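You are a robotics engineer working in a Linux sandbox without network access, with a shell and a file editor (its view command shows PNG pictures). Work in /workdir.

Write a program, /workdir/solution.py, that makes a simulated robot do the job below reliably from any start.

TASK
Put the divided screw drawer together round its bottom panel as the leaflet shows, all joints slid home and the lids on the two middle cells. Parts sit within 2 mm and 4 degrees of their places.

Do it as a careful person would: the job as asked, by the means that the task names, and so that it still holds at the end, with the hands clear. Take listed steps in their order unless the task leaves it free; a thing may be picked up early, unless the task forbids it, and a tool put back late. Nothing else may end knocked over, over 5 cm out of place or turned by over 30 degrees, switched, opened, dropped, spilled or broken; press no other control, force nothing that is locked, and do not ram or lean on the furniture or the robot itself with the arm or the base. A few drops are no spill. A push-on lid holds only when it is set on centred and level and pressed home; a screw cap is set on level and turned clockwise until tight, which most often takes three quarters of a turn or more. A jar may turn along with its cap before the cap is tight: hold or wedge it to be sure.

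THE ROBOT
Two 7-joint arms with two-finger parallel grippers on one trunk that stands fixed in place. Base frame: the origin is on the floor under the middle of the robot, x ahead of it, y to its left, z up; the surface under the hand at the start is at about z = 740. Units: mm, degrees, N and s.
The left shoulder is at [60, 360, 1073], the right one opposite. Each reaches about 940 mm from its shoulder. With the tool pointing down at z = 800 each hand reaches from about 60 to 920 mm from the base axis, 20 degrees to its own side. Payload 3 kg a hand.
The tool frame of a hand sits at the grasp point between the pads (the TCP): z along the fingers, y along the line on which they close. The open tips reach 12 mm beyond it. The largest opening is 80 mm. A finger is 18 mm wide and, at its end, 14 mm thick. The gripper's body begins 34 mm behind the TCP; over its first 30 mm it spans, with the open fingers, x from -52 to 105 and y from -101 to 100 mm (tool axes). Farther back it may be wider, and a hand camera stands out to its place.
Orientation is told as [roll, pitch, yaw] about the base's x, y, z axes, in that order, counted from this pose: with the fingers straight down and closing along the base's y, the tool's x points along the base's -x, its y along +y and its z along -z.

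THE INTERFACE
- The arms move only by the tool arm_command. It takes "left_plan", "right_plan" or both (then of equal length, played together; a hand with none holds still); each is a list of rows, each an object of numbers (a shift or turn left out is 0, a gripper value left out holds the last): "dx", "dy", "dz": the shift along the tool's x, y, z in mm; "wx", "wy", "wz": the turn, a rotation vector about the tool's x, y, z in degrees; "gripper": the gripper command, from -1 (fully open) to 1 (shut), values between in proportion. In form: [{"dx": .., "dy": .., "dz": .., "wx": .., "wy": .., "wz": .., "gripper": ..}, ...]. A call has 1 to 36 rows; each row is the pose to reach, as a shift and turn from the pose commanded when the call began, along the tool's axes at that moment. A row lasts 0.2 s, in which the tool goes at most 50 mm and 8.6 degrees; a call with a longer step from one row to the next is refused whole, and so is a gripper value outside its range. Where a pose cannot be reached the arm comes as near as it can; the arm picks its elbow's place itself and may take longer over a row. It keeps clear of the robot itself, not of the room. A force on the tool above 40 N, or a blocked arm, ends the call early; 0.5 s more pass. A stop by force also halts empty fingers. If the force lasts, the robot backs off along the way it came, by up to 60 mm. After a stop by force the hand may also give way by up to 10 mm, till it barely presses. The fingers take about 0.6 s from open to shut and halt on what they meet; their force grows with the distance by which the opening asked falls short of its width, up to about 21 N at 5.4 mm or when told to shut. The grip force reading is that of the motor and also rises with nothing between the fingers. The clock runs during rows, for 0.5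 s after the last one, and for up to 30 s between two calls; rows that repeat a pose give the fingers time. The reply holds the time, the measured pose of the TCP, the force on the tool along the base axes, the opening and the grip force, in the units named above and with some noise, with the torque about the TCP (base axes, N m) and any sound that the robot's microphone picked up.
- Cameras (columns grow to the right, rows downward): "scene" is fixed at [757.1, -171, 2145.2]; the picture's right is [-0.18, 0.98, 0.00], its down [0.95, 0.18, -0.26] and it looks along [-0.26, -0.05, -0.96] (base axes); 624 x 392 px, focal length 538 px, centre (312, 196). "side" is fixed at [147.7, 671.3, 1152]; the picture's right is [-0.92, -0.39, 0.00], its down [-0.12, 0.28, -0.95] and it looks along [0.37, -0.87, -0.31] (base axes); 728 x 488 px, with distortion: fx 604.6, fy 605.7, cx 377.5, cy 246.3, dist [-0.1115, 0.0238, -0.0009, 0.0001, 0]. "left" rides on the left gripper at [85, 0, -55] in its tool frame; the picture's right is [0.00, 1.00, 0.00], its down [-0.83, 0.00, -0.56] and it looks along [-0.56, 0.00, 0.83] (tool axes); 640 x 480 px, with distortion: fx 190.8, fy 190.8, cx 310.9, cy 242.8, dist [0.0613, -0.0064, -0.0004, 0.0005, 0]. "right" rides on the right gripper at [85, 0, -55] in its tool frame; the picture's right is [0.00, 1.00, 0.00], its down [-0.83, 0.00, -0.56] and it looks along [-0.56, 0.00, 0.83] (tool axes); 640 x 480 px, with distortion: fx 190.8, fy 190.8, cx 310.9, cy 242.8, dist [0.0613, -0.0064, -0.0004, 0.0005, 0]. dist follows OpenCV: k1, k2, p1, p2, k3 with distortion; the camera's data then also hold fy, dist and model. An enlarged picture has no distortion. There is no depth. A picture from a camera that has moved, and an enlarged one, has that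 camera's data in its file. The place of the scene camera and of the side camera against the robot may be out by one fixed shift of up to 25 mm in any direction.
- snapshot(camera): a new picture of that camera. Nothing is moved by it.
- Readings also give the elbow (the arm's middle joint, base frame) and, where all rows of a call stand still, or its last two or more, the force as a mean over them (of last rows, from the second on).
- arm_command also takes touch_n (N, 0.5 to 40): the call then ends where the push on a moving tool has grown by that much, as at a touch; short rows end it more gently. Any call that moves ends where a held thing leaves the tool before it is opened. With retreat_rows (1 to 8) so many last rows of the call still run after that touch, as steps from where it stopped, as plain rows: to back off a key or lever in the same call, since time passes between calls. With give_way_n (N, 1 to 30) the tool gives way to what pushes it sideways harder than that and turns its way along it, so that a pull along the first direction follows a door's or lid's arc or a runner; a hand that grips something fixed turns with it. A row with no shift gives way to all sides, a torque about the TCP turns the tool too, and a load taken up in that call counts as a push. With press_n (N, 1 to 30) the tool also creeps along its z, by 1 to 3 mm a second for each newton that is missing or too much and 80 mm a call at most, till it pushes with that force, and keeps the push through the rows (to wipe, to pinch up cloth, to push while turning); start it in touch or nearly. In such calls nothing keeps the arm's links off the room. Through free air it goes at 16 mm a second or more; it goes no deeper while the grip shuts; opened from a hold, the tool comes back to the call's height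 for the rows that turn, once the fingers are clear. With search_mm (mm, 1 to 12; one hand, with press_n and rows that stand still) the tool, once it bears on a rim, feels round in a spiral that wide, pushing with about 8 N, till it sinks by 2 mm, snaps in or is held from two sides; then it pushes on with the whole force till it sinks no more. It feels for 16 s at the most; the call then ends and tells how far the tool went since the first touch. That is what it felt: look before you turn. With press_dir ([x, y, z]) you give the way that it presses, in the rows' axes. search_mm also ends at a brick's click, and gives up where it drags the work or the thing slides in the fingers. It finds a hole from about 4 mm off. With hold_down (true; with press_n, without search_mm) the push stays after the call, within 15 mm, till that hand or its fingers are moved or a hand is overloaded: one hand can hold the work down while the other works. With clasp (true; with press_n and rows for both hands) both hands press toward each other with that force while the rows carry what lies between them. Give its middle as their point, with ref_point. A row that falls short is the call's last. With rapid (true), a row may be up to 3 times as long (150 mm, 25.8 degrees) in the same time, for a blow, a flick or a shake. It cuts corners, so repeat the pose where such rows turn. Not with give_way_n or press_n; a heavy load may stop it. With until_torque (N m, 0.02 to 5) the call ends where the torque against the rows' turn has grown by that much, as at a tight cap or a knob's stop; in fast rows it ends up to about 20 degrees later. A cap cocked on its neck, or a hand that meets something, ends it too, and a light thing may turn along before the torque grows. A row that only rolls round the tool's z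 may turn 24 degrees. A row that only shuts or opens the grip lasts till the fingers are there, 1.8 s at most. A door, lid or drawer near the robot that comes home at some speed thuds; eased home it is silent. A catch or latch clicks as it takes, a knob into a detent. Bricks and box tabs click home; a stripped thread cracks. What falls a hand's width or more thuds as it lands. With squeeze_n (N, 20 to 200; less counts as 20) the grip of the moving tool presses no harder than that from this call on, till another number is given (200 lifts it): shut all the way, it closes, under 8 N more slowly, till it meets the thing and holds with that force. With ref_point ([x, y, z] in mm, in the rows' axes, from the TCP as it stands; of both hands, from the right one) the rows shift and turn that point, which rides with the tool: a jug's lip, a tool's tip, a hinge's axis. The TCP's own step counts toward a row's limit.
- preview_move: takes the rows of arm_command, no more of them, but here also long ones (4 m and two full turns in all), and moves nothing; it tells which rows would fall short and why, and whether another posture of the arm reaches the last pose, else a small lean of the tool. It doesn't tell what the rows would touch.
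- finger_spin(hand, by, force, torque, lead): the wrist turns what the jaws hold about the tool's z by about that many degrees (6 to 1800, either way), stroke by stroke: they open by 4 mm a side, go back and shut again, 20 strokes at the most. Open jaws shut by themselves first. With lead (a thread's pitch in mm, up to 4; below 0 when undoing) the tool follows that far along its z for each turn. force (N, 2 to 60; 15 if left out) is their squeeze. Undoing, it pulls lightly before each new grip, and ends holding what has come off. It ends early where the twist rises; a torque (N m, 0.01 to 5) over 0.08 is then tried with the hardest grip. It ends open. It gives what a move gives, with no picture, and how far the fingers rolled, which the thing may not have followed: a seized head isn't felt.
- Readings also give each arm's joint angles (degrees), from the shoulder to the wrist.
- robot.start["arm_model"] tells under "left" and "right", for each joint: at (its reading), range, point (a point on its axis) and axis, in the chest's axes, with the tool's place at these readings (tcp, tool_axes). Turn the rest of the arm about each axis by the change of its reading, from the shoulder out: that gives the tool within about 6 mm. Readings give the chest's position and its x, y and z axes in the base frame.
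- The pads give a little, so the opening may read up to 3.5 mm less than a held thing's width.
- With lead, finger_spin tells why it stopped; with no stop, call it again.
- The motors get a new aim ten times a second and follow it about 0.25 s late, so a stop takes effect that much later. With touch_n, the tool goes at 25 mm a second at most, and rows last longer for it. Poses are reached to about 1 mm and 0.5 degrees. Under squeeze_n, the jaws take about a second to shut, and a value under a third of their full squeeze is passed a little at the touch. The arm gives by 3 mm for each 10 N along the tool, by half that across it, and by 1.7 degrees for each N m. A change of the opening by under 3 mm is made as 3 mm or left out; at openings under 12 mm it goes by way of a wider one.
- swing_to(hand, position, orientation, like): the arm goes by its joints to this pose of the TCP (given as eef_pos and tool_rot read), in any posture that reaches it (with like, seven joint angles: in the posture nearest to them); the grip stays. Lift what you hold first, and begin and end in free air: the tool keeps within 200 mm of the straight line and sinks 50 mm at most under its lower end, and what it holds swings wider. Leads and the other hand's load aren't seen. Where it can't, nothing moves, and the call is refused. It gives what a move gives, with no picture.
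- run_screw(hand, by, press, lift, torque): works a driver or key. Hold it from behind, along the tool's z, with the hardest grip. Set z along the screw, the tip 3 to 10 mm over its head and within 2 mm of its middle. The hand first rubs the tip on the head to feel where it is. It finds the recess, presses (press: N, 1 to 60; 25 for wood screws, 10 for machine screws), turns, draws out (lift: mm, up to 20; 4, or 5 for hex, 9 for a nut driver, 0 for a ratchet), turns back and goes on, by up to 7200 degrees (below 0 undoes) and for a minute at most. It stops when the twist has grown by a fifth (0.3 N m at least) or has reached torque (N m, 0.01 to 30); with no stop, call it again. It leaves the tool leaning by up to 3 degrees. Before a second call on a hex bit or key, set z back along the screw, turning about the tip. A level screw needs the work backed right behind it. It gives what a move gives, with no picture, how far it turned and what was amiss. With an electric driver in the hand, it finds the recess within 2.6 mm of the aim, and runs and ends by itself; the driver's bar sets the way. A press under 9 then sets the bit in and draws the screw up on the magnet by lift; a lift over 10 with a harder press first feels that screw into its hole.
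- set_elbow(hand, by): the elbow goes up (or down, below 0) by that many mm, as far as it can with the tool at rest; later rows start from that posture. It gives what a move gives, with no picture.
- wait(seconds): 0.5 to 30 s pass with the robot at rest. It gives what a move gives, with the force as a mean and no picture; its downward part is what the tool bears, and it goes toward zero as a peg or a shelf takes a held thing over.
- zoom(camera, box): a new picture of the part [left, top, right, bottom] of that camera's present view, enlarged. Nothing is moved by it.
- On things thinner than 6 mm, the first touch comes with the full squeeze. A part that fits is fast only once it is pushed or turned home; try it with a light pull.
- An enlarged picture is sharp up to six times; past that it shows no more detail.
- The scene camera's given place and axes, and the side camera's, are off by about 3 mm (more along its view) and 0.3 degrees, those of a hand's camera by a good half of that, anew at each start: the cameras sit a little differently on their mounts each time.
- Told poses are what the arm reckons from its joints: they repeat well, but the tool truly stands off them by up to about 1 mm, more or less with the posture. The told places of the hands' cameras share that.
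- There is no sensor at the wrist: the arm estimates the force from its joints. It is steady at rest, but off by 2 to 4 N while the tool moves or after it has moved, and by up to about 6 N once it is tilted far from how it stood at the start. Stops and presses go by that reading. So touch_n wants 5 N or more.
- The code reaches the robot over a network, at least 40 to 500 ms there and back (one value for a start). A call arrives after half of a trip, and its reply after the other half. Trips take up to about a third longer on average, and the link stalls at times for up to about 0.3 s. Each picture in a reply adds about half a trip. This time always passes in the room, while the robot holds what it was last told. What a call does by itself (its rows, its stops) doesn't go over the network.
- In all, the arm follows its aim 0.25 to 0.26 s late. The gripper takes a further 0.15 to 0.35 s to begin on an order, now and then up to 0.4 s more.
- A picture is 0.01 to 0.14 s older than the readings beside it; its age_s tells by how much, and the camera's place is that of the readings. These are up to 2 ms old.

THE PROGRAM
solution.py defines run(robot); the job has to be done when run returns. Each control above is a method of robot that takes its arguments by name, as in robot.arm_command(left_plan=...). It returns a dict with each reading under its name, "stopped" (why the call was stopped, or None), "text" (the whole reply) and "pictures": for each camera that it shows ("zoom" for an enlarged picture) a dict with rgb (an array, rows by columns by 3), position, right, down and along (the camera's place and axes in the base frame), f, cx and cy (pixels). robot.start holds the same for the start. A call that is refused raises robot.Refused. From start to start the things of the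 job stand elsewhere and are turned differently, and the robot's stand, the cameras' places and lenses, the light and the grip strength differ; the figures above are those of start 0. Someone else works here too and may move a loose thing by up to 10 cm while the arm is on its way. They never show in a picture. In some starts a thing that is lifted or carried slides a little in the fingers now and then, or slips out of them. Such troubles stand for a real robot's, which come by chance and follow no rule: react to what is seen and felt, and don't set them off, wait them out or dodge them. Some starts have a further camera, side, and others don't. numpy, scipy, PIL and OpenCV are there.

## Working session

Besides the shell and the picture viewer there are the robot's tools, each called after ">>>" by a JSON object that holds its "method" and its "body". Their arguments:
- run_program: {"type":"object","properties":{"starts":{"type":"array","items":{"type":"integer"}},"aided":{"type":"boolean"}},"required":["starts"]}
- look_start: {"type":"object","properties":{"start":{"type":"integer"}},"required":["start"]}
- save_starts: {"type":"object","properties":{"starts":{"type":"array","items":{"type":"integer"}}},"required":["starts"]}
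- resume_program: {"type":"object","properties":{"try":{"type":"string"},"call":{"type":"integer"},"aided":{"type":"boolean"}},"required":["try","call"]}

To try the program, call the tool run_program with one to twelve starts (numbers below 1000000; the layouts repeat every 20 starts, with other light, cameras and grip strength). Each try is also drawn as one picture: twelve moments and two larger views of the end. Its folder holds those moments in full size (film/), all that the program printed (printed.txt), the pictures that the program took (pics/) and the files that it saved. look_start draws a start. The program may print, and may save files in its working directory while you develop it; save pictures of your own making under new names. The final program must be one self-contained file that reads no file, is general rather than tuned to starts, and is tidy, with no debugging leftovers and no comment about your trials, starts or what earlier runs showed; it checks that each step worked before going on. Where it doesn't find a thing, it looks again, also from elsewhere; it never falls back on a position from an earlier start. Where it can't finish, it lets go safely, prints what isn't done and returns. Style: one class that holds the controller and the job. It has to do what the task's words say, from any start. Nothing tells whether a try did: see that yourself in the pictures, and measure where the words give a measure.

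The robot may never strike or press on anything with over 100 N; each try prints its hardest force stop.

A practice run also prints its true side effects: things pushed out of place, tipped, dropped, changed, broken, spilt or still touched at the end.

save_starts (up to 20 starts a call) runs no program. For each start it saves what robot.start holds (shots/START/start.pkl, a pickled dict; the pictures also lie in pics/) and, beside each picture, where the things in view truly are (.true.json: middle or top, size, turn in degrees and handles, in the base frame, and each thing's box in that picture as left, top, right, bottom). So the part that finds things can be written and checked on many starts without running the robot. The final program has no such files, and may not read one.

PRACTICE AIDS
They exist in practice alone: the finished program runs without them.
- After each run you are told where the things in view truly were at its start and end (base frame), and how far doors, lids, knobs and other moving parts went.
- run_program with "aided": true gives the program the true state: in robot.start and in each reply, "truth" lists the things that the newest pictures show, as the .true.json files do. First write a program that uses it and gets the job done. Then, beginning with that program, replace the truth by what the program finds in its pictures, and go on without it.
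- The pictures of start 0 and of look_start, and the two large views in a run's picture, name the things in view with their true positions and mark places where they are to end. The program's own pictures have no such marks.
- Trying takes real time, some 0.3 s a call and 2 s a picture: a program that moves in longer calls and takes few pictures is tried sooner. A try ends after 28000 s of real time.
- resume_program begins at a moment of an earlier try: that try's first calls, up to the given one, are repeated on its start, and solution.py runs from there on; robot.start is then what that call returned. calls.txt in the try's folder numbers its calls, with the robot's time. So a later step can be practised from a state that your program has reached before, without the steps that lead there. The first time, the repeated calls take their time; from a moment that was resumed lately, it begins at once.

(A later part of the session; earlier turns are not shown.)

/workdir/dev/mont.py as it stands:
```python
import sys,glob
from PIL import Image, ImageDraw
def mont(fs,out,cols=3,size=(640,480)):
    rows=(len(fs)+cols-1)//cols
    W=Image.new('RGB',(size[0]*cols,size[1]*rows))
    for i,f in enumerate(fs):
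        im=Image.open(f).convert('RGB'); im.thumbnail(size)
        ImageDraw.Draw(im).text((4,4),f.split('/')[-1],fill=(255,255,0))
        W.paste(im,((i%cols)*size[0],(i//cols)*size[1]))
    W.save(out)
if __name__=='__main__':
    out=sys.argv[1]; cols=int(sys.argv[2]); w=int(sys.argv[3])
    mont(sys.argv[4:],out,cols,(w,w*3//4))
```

View /workdir/pics/m3.png

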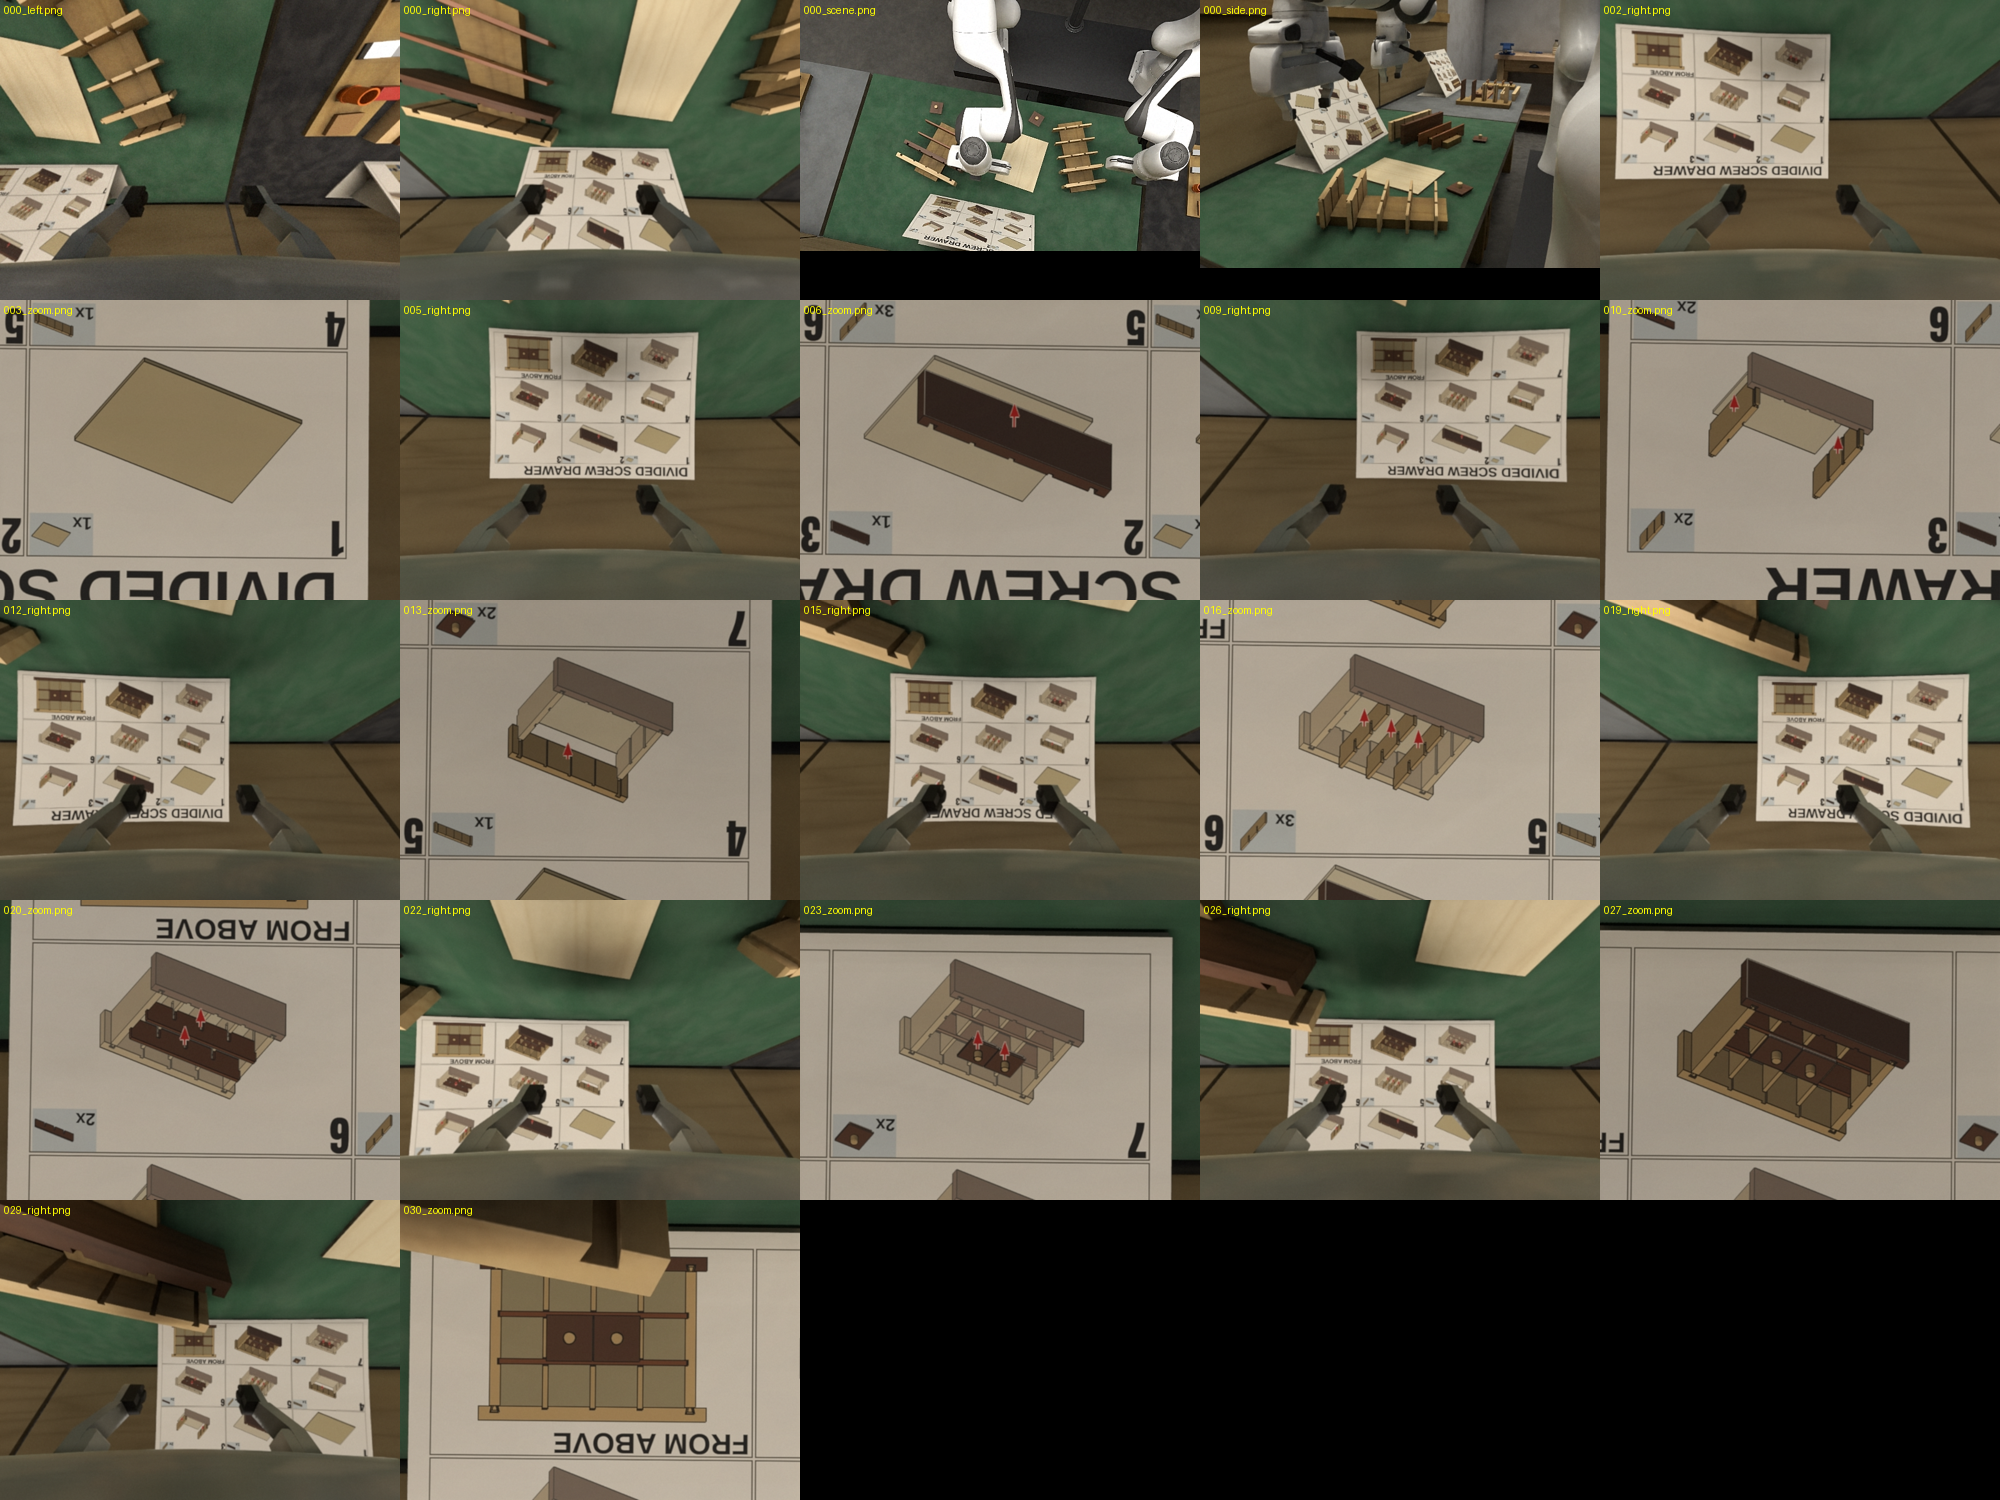

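View /workdir/pics/m4.png

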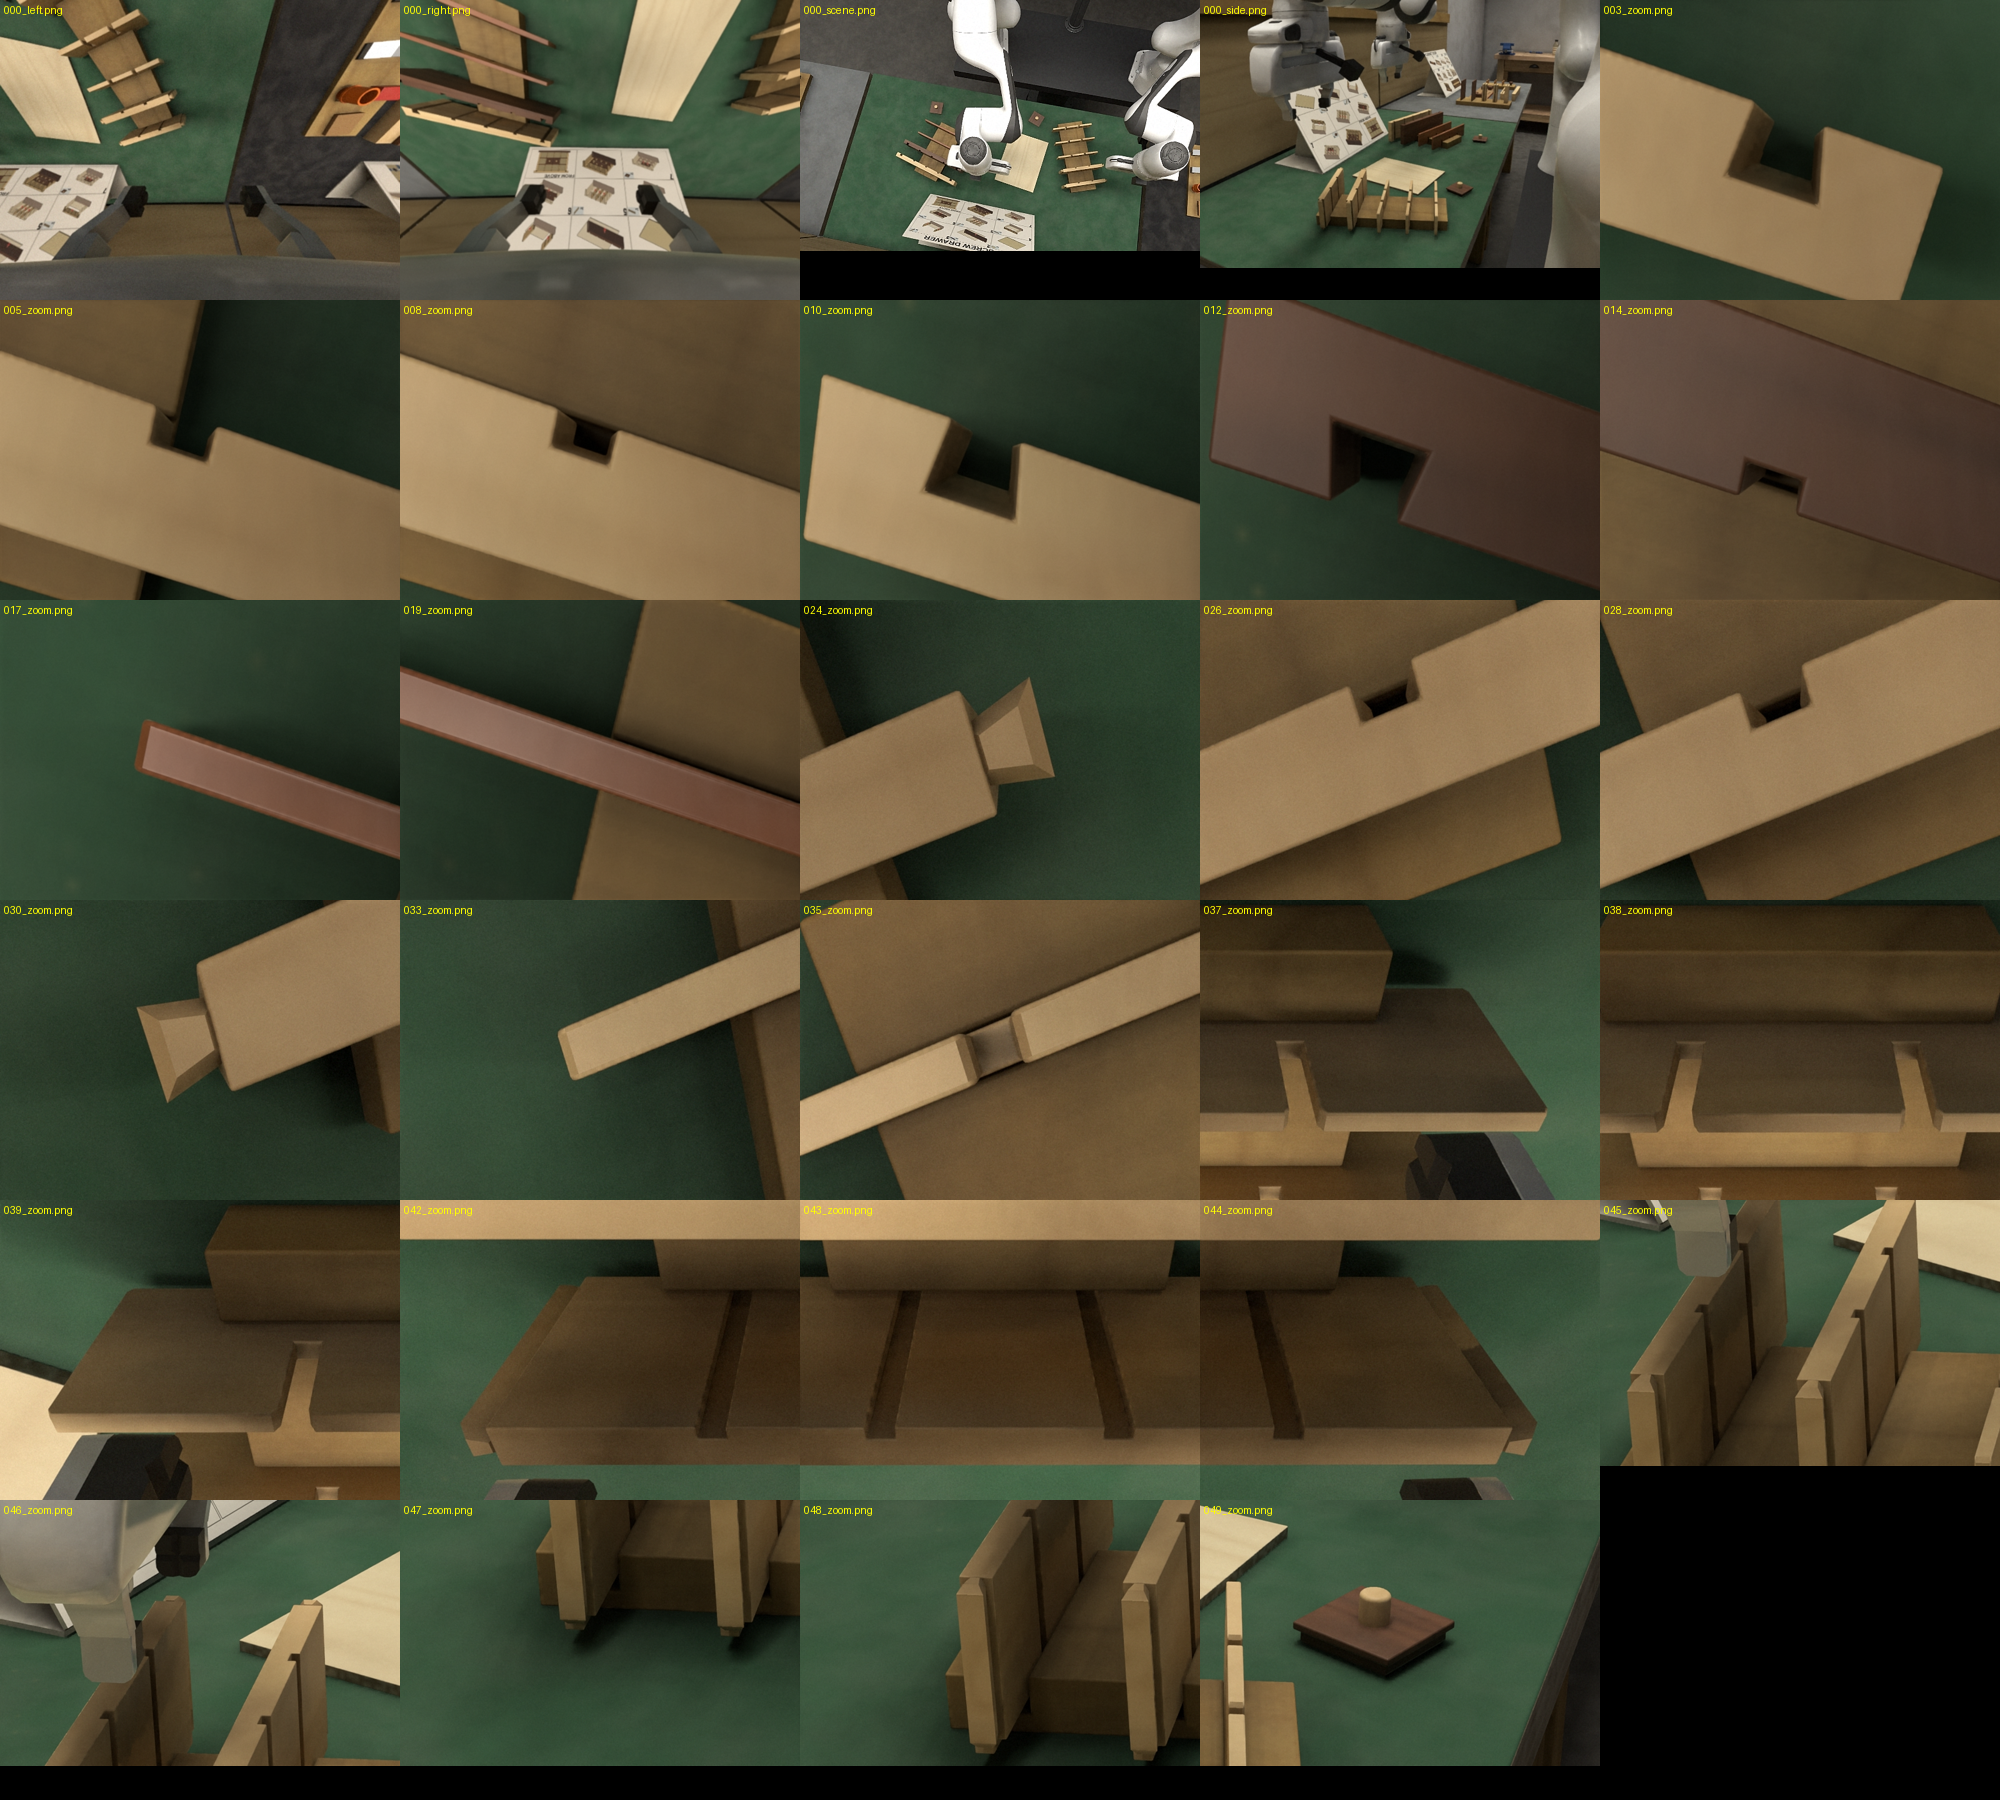

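View /workdir/pics/leaf.png

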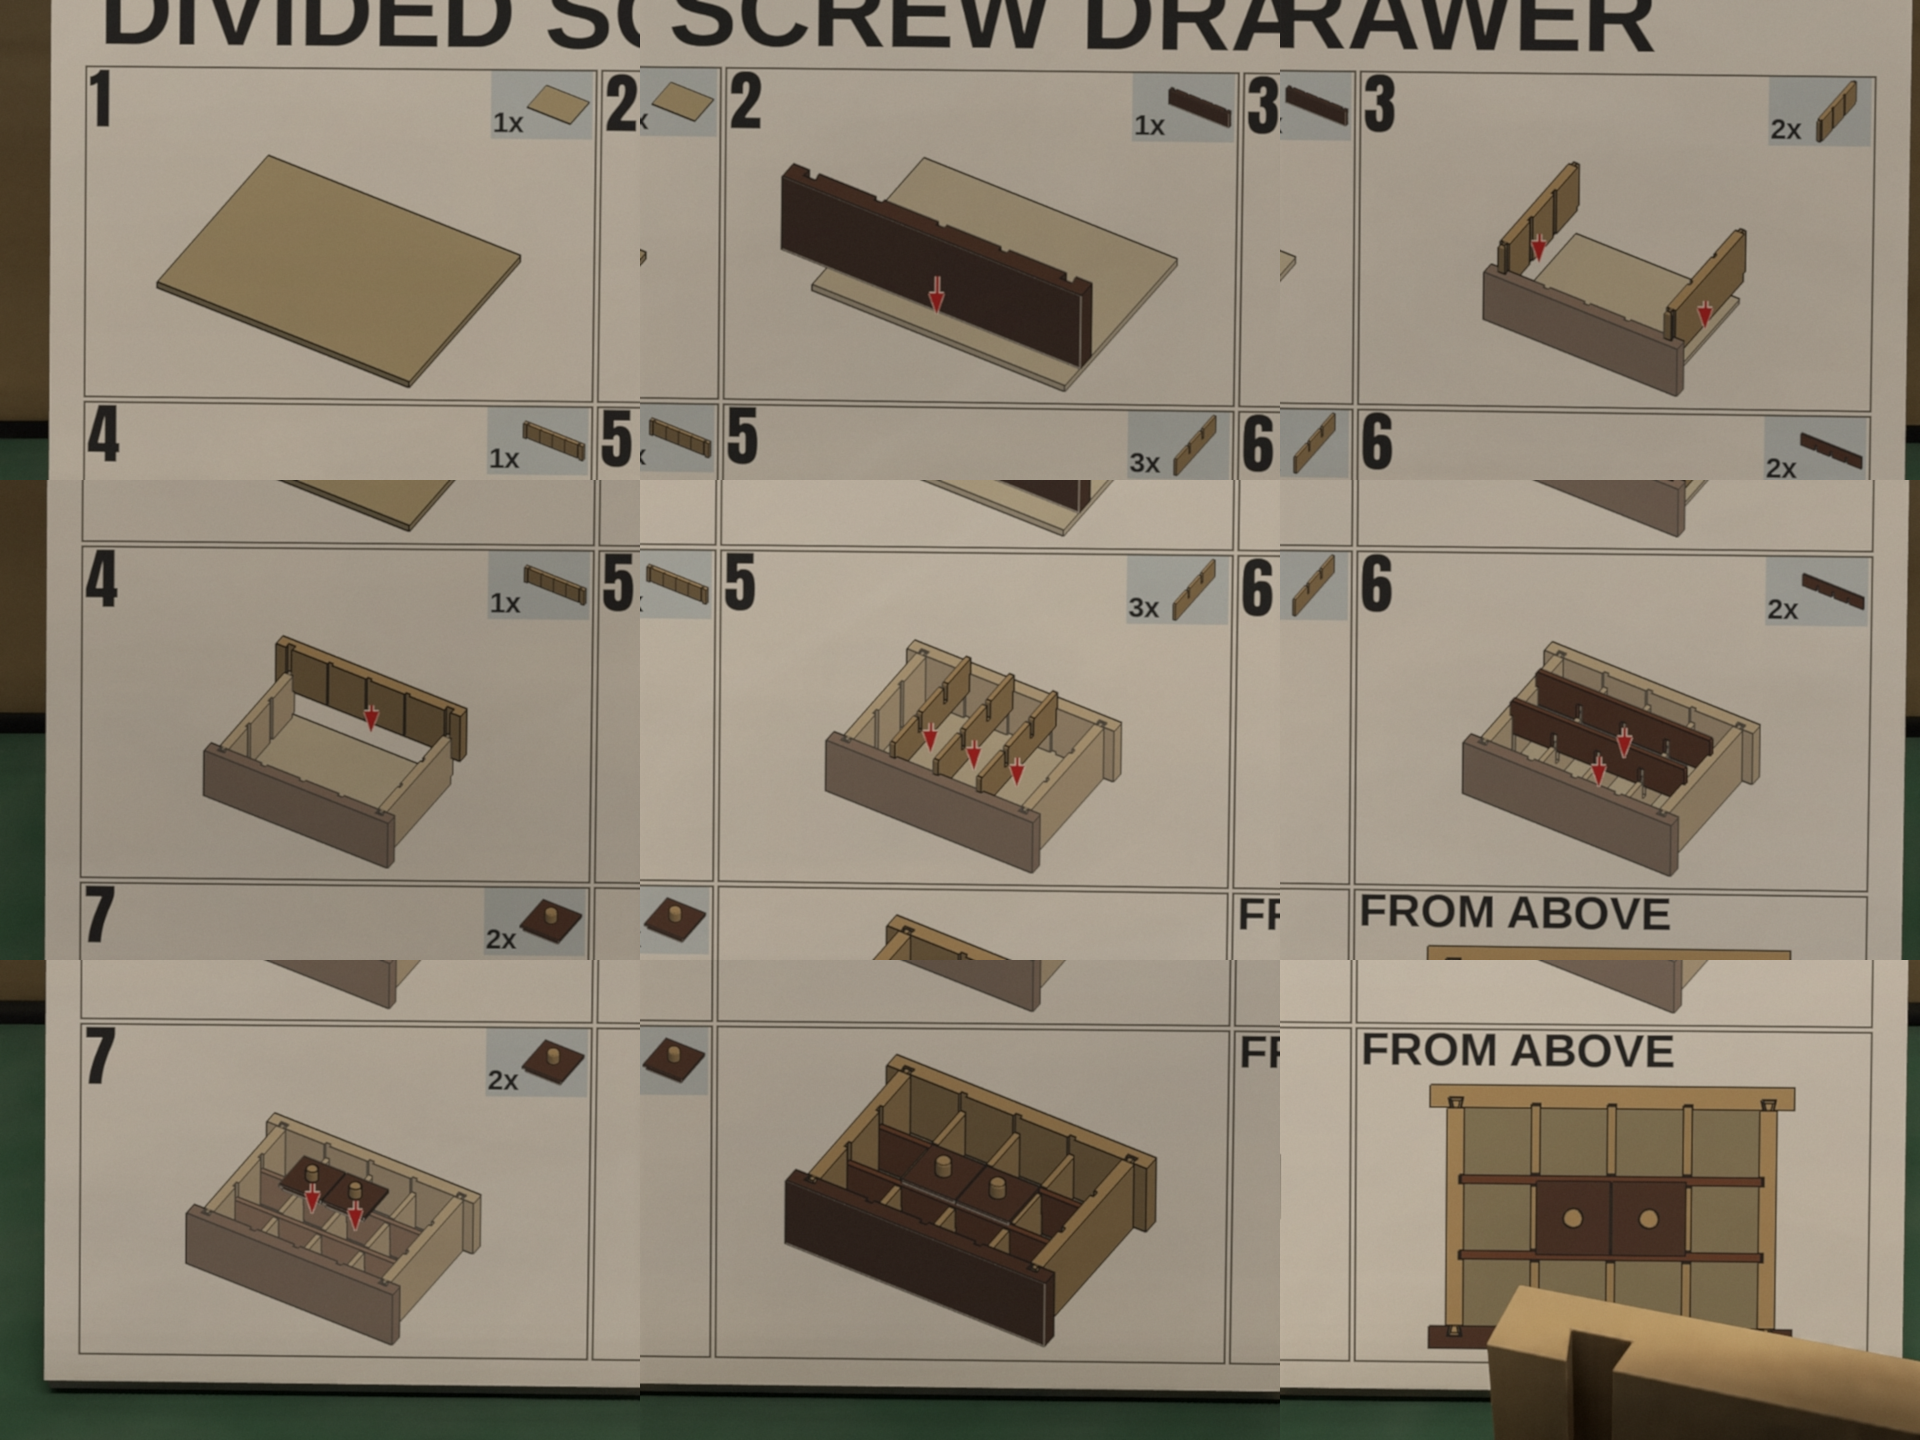

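```bash
cd /workdir && python3 dev/mont.py pics/m3.png 5 400 $(for s in $(seq 0 19); do ls shots/$s/pics/*right.png; done); cat shots/0/pics/000_right.json; ls shots/0/pics; cat shots/0/pics/000_right.true.json | head -c 900
```

```text
{"position": [507.3, -270.5, 1056.5], "right": [0.0006, 1.0, -0.0023], "down": [0.8265, 0.0008, 0.5628], "along": [0.5628, -0.0023, -0.8265], "f": 190.8, "cx": 310.9, "cy": 242.8, "fy": 190.8, "dist": [0.0613, -0.0064, -0.0004, 0.0005, 0], "model": "radial", "age_s": 0.035}000_left.json
000_left.png
000_left.true.json
000_right.json
000_right.png
000_right.true.json
000_scene.json
000_scene.png
000_scene.true.json
000_side.json
000_side.png
000_side.true.json
{"time_s": 0.0, "things": [{"name": "drawer bottom panel", "centre": [503.0, -127.0, 743.0], "size": [215.0, 162.0, 6.0], "yaw": 172.0, "tilt": 0, "foot_top_z": [740.0, 746.0], "box": [338, -11, 551, 195]}, {"name": "walnut drawer front", "centre": [558.0, -474.0, 784.0], "size": [254.0, 16.0, 72.0], "yaw": -106.0, "tilt": 0, "foot_top_z": [748.0, 820.0], "box": [-28, 106, 258, 199]}, {"name": "drawer back", "centre": [614.0, -490.0, 784.0], "size": [254.0, 16.0, 72.0], "yaw": 74.0, "tilt": 0, "foot_top_z": [748.0, 820.0], "box": [1, 156, 254, 236]}, {"name": "dovetailed drawer side", "centre": [499.0, 104.0, 784.0], "size": [166.0, 12.0, 72.0], "yaw": 109.0, "tilt": 0, "foot_top_z": [748.0, 820.0], "box": [543, 82, 652, 133]}, {"name": "long divider", "centre": [447.0, -443.0, 771.0], "size": [212.0, 6.0, 46.0], "yaw": -106.0, "tilt": 0, "foot_top_z": [748.0, 794.0], "box": [20, -13, 25
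```

View /workdir/pics/m3.png

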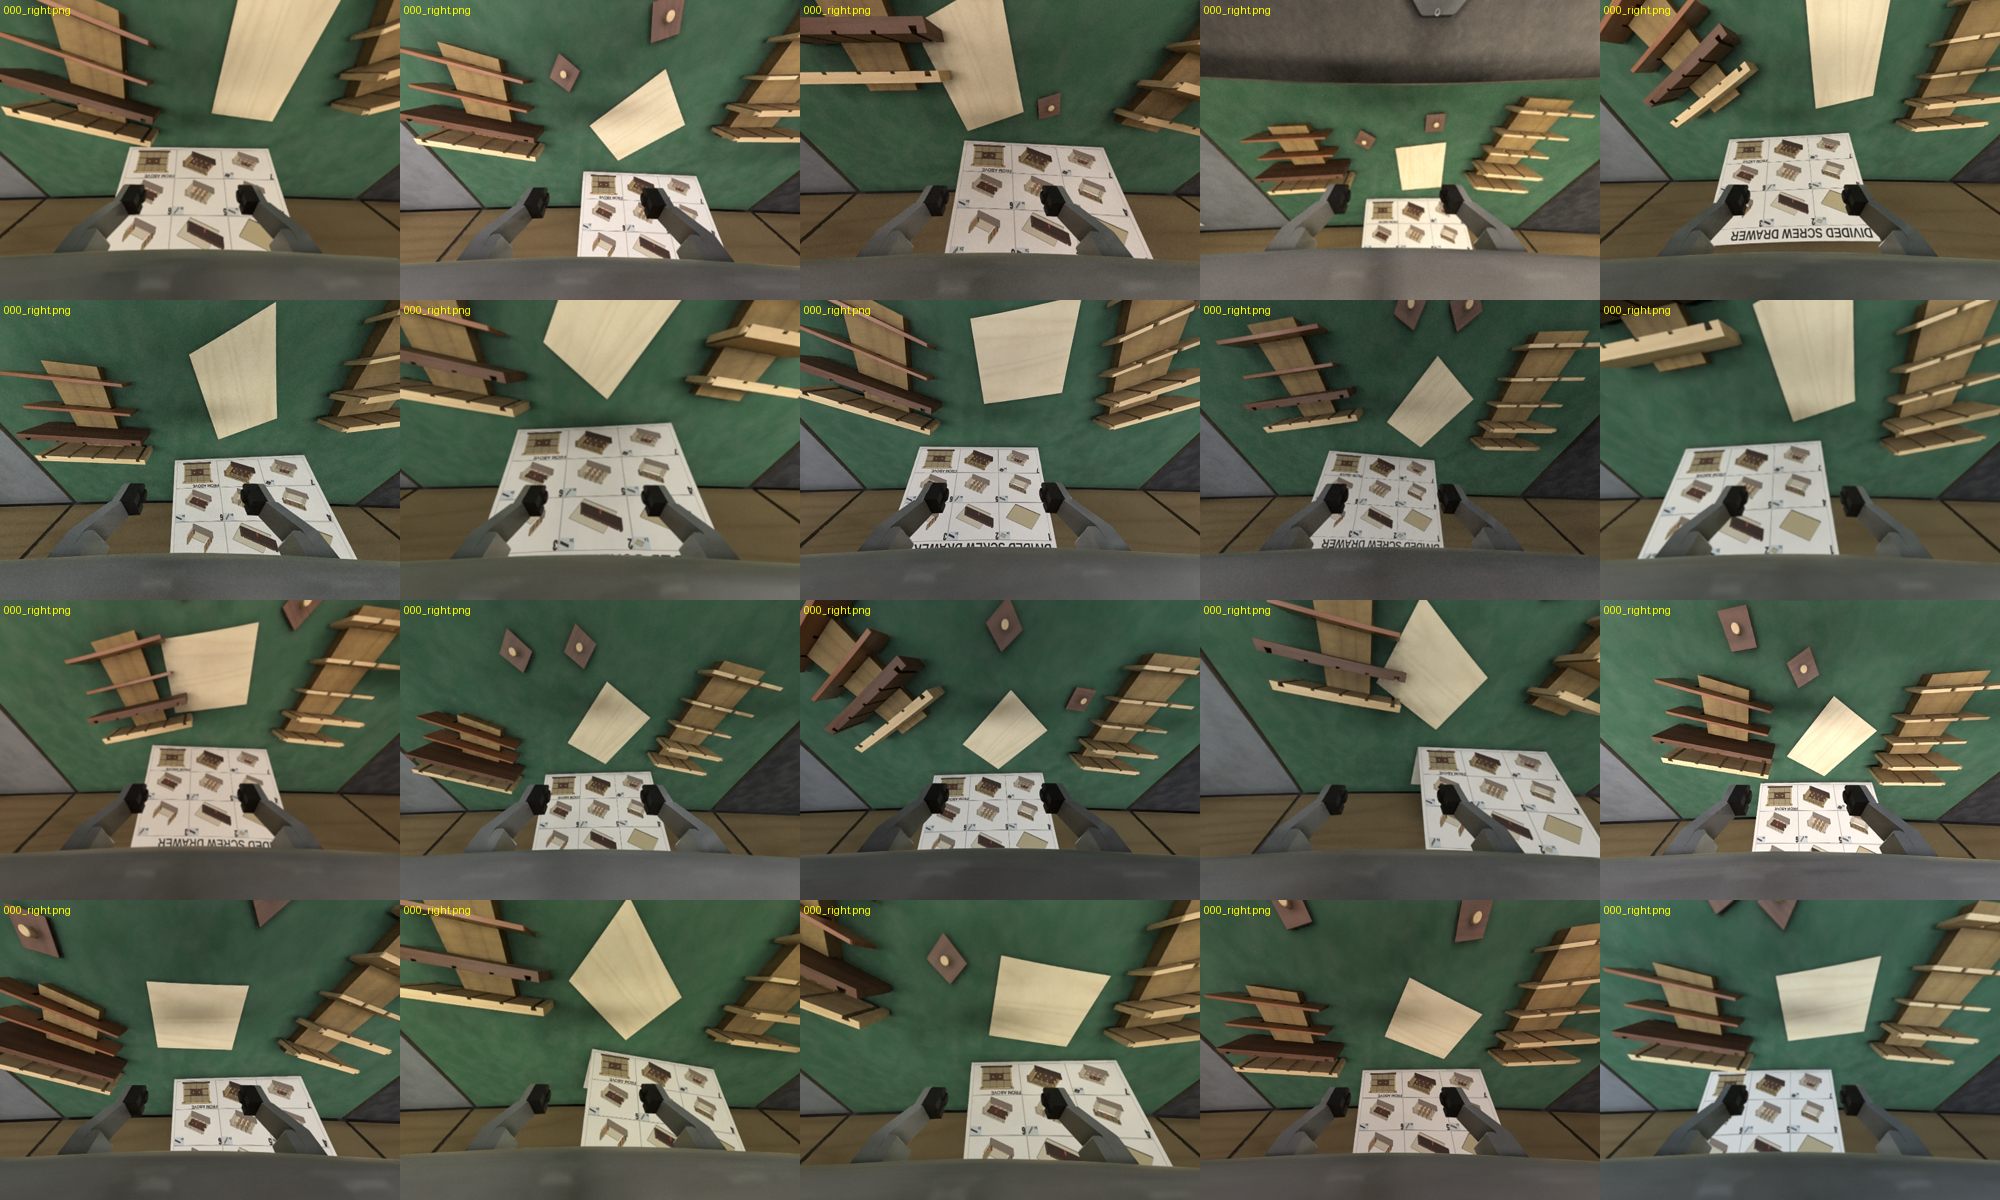

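```bash
cd /workdir && ls runs/009_start21/pics/*.png | tr '\n' ' ' | sed 's#runs/009_start21/pics/##g'; python3 - <<'E'
import glob,os
fs=sorted(f for f in glob.glob('runs/009_start21/pics/*.png') if 'scene' not in f and '000_' not in f)
os.system('python3 dev/mont.py pics/m3.png 3 640 '+' '.join(fs[i] for i in (0,1,3,7,9,13,14,15,8)))
E
```

```text
000_left.png 000_right.png 000_scene.png 000_side.png 004_scene.png 006_right.png 013_right.png 023_scene.png 025_left.png 032_left.png 041_scene.png 043_left.png 050_left.png 059_scene.png 061_right.png 068_right.png 077_scene.png 079_left.png 085_left.png 094_scene.png 096_left.png 102_left.png 110_scene.png 112_right.png 118_right.png 126_scene.png 128_right.png 134_right.png 142_scene.png 144_right.png 150_right.png 158_scene.png 
```

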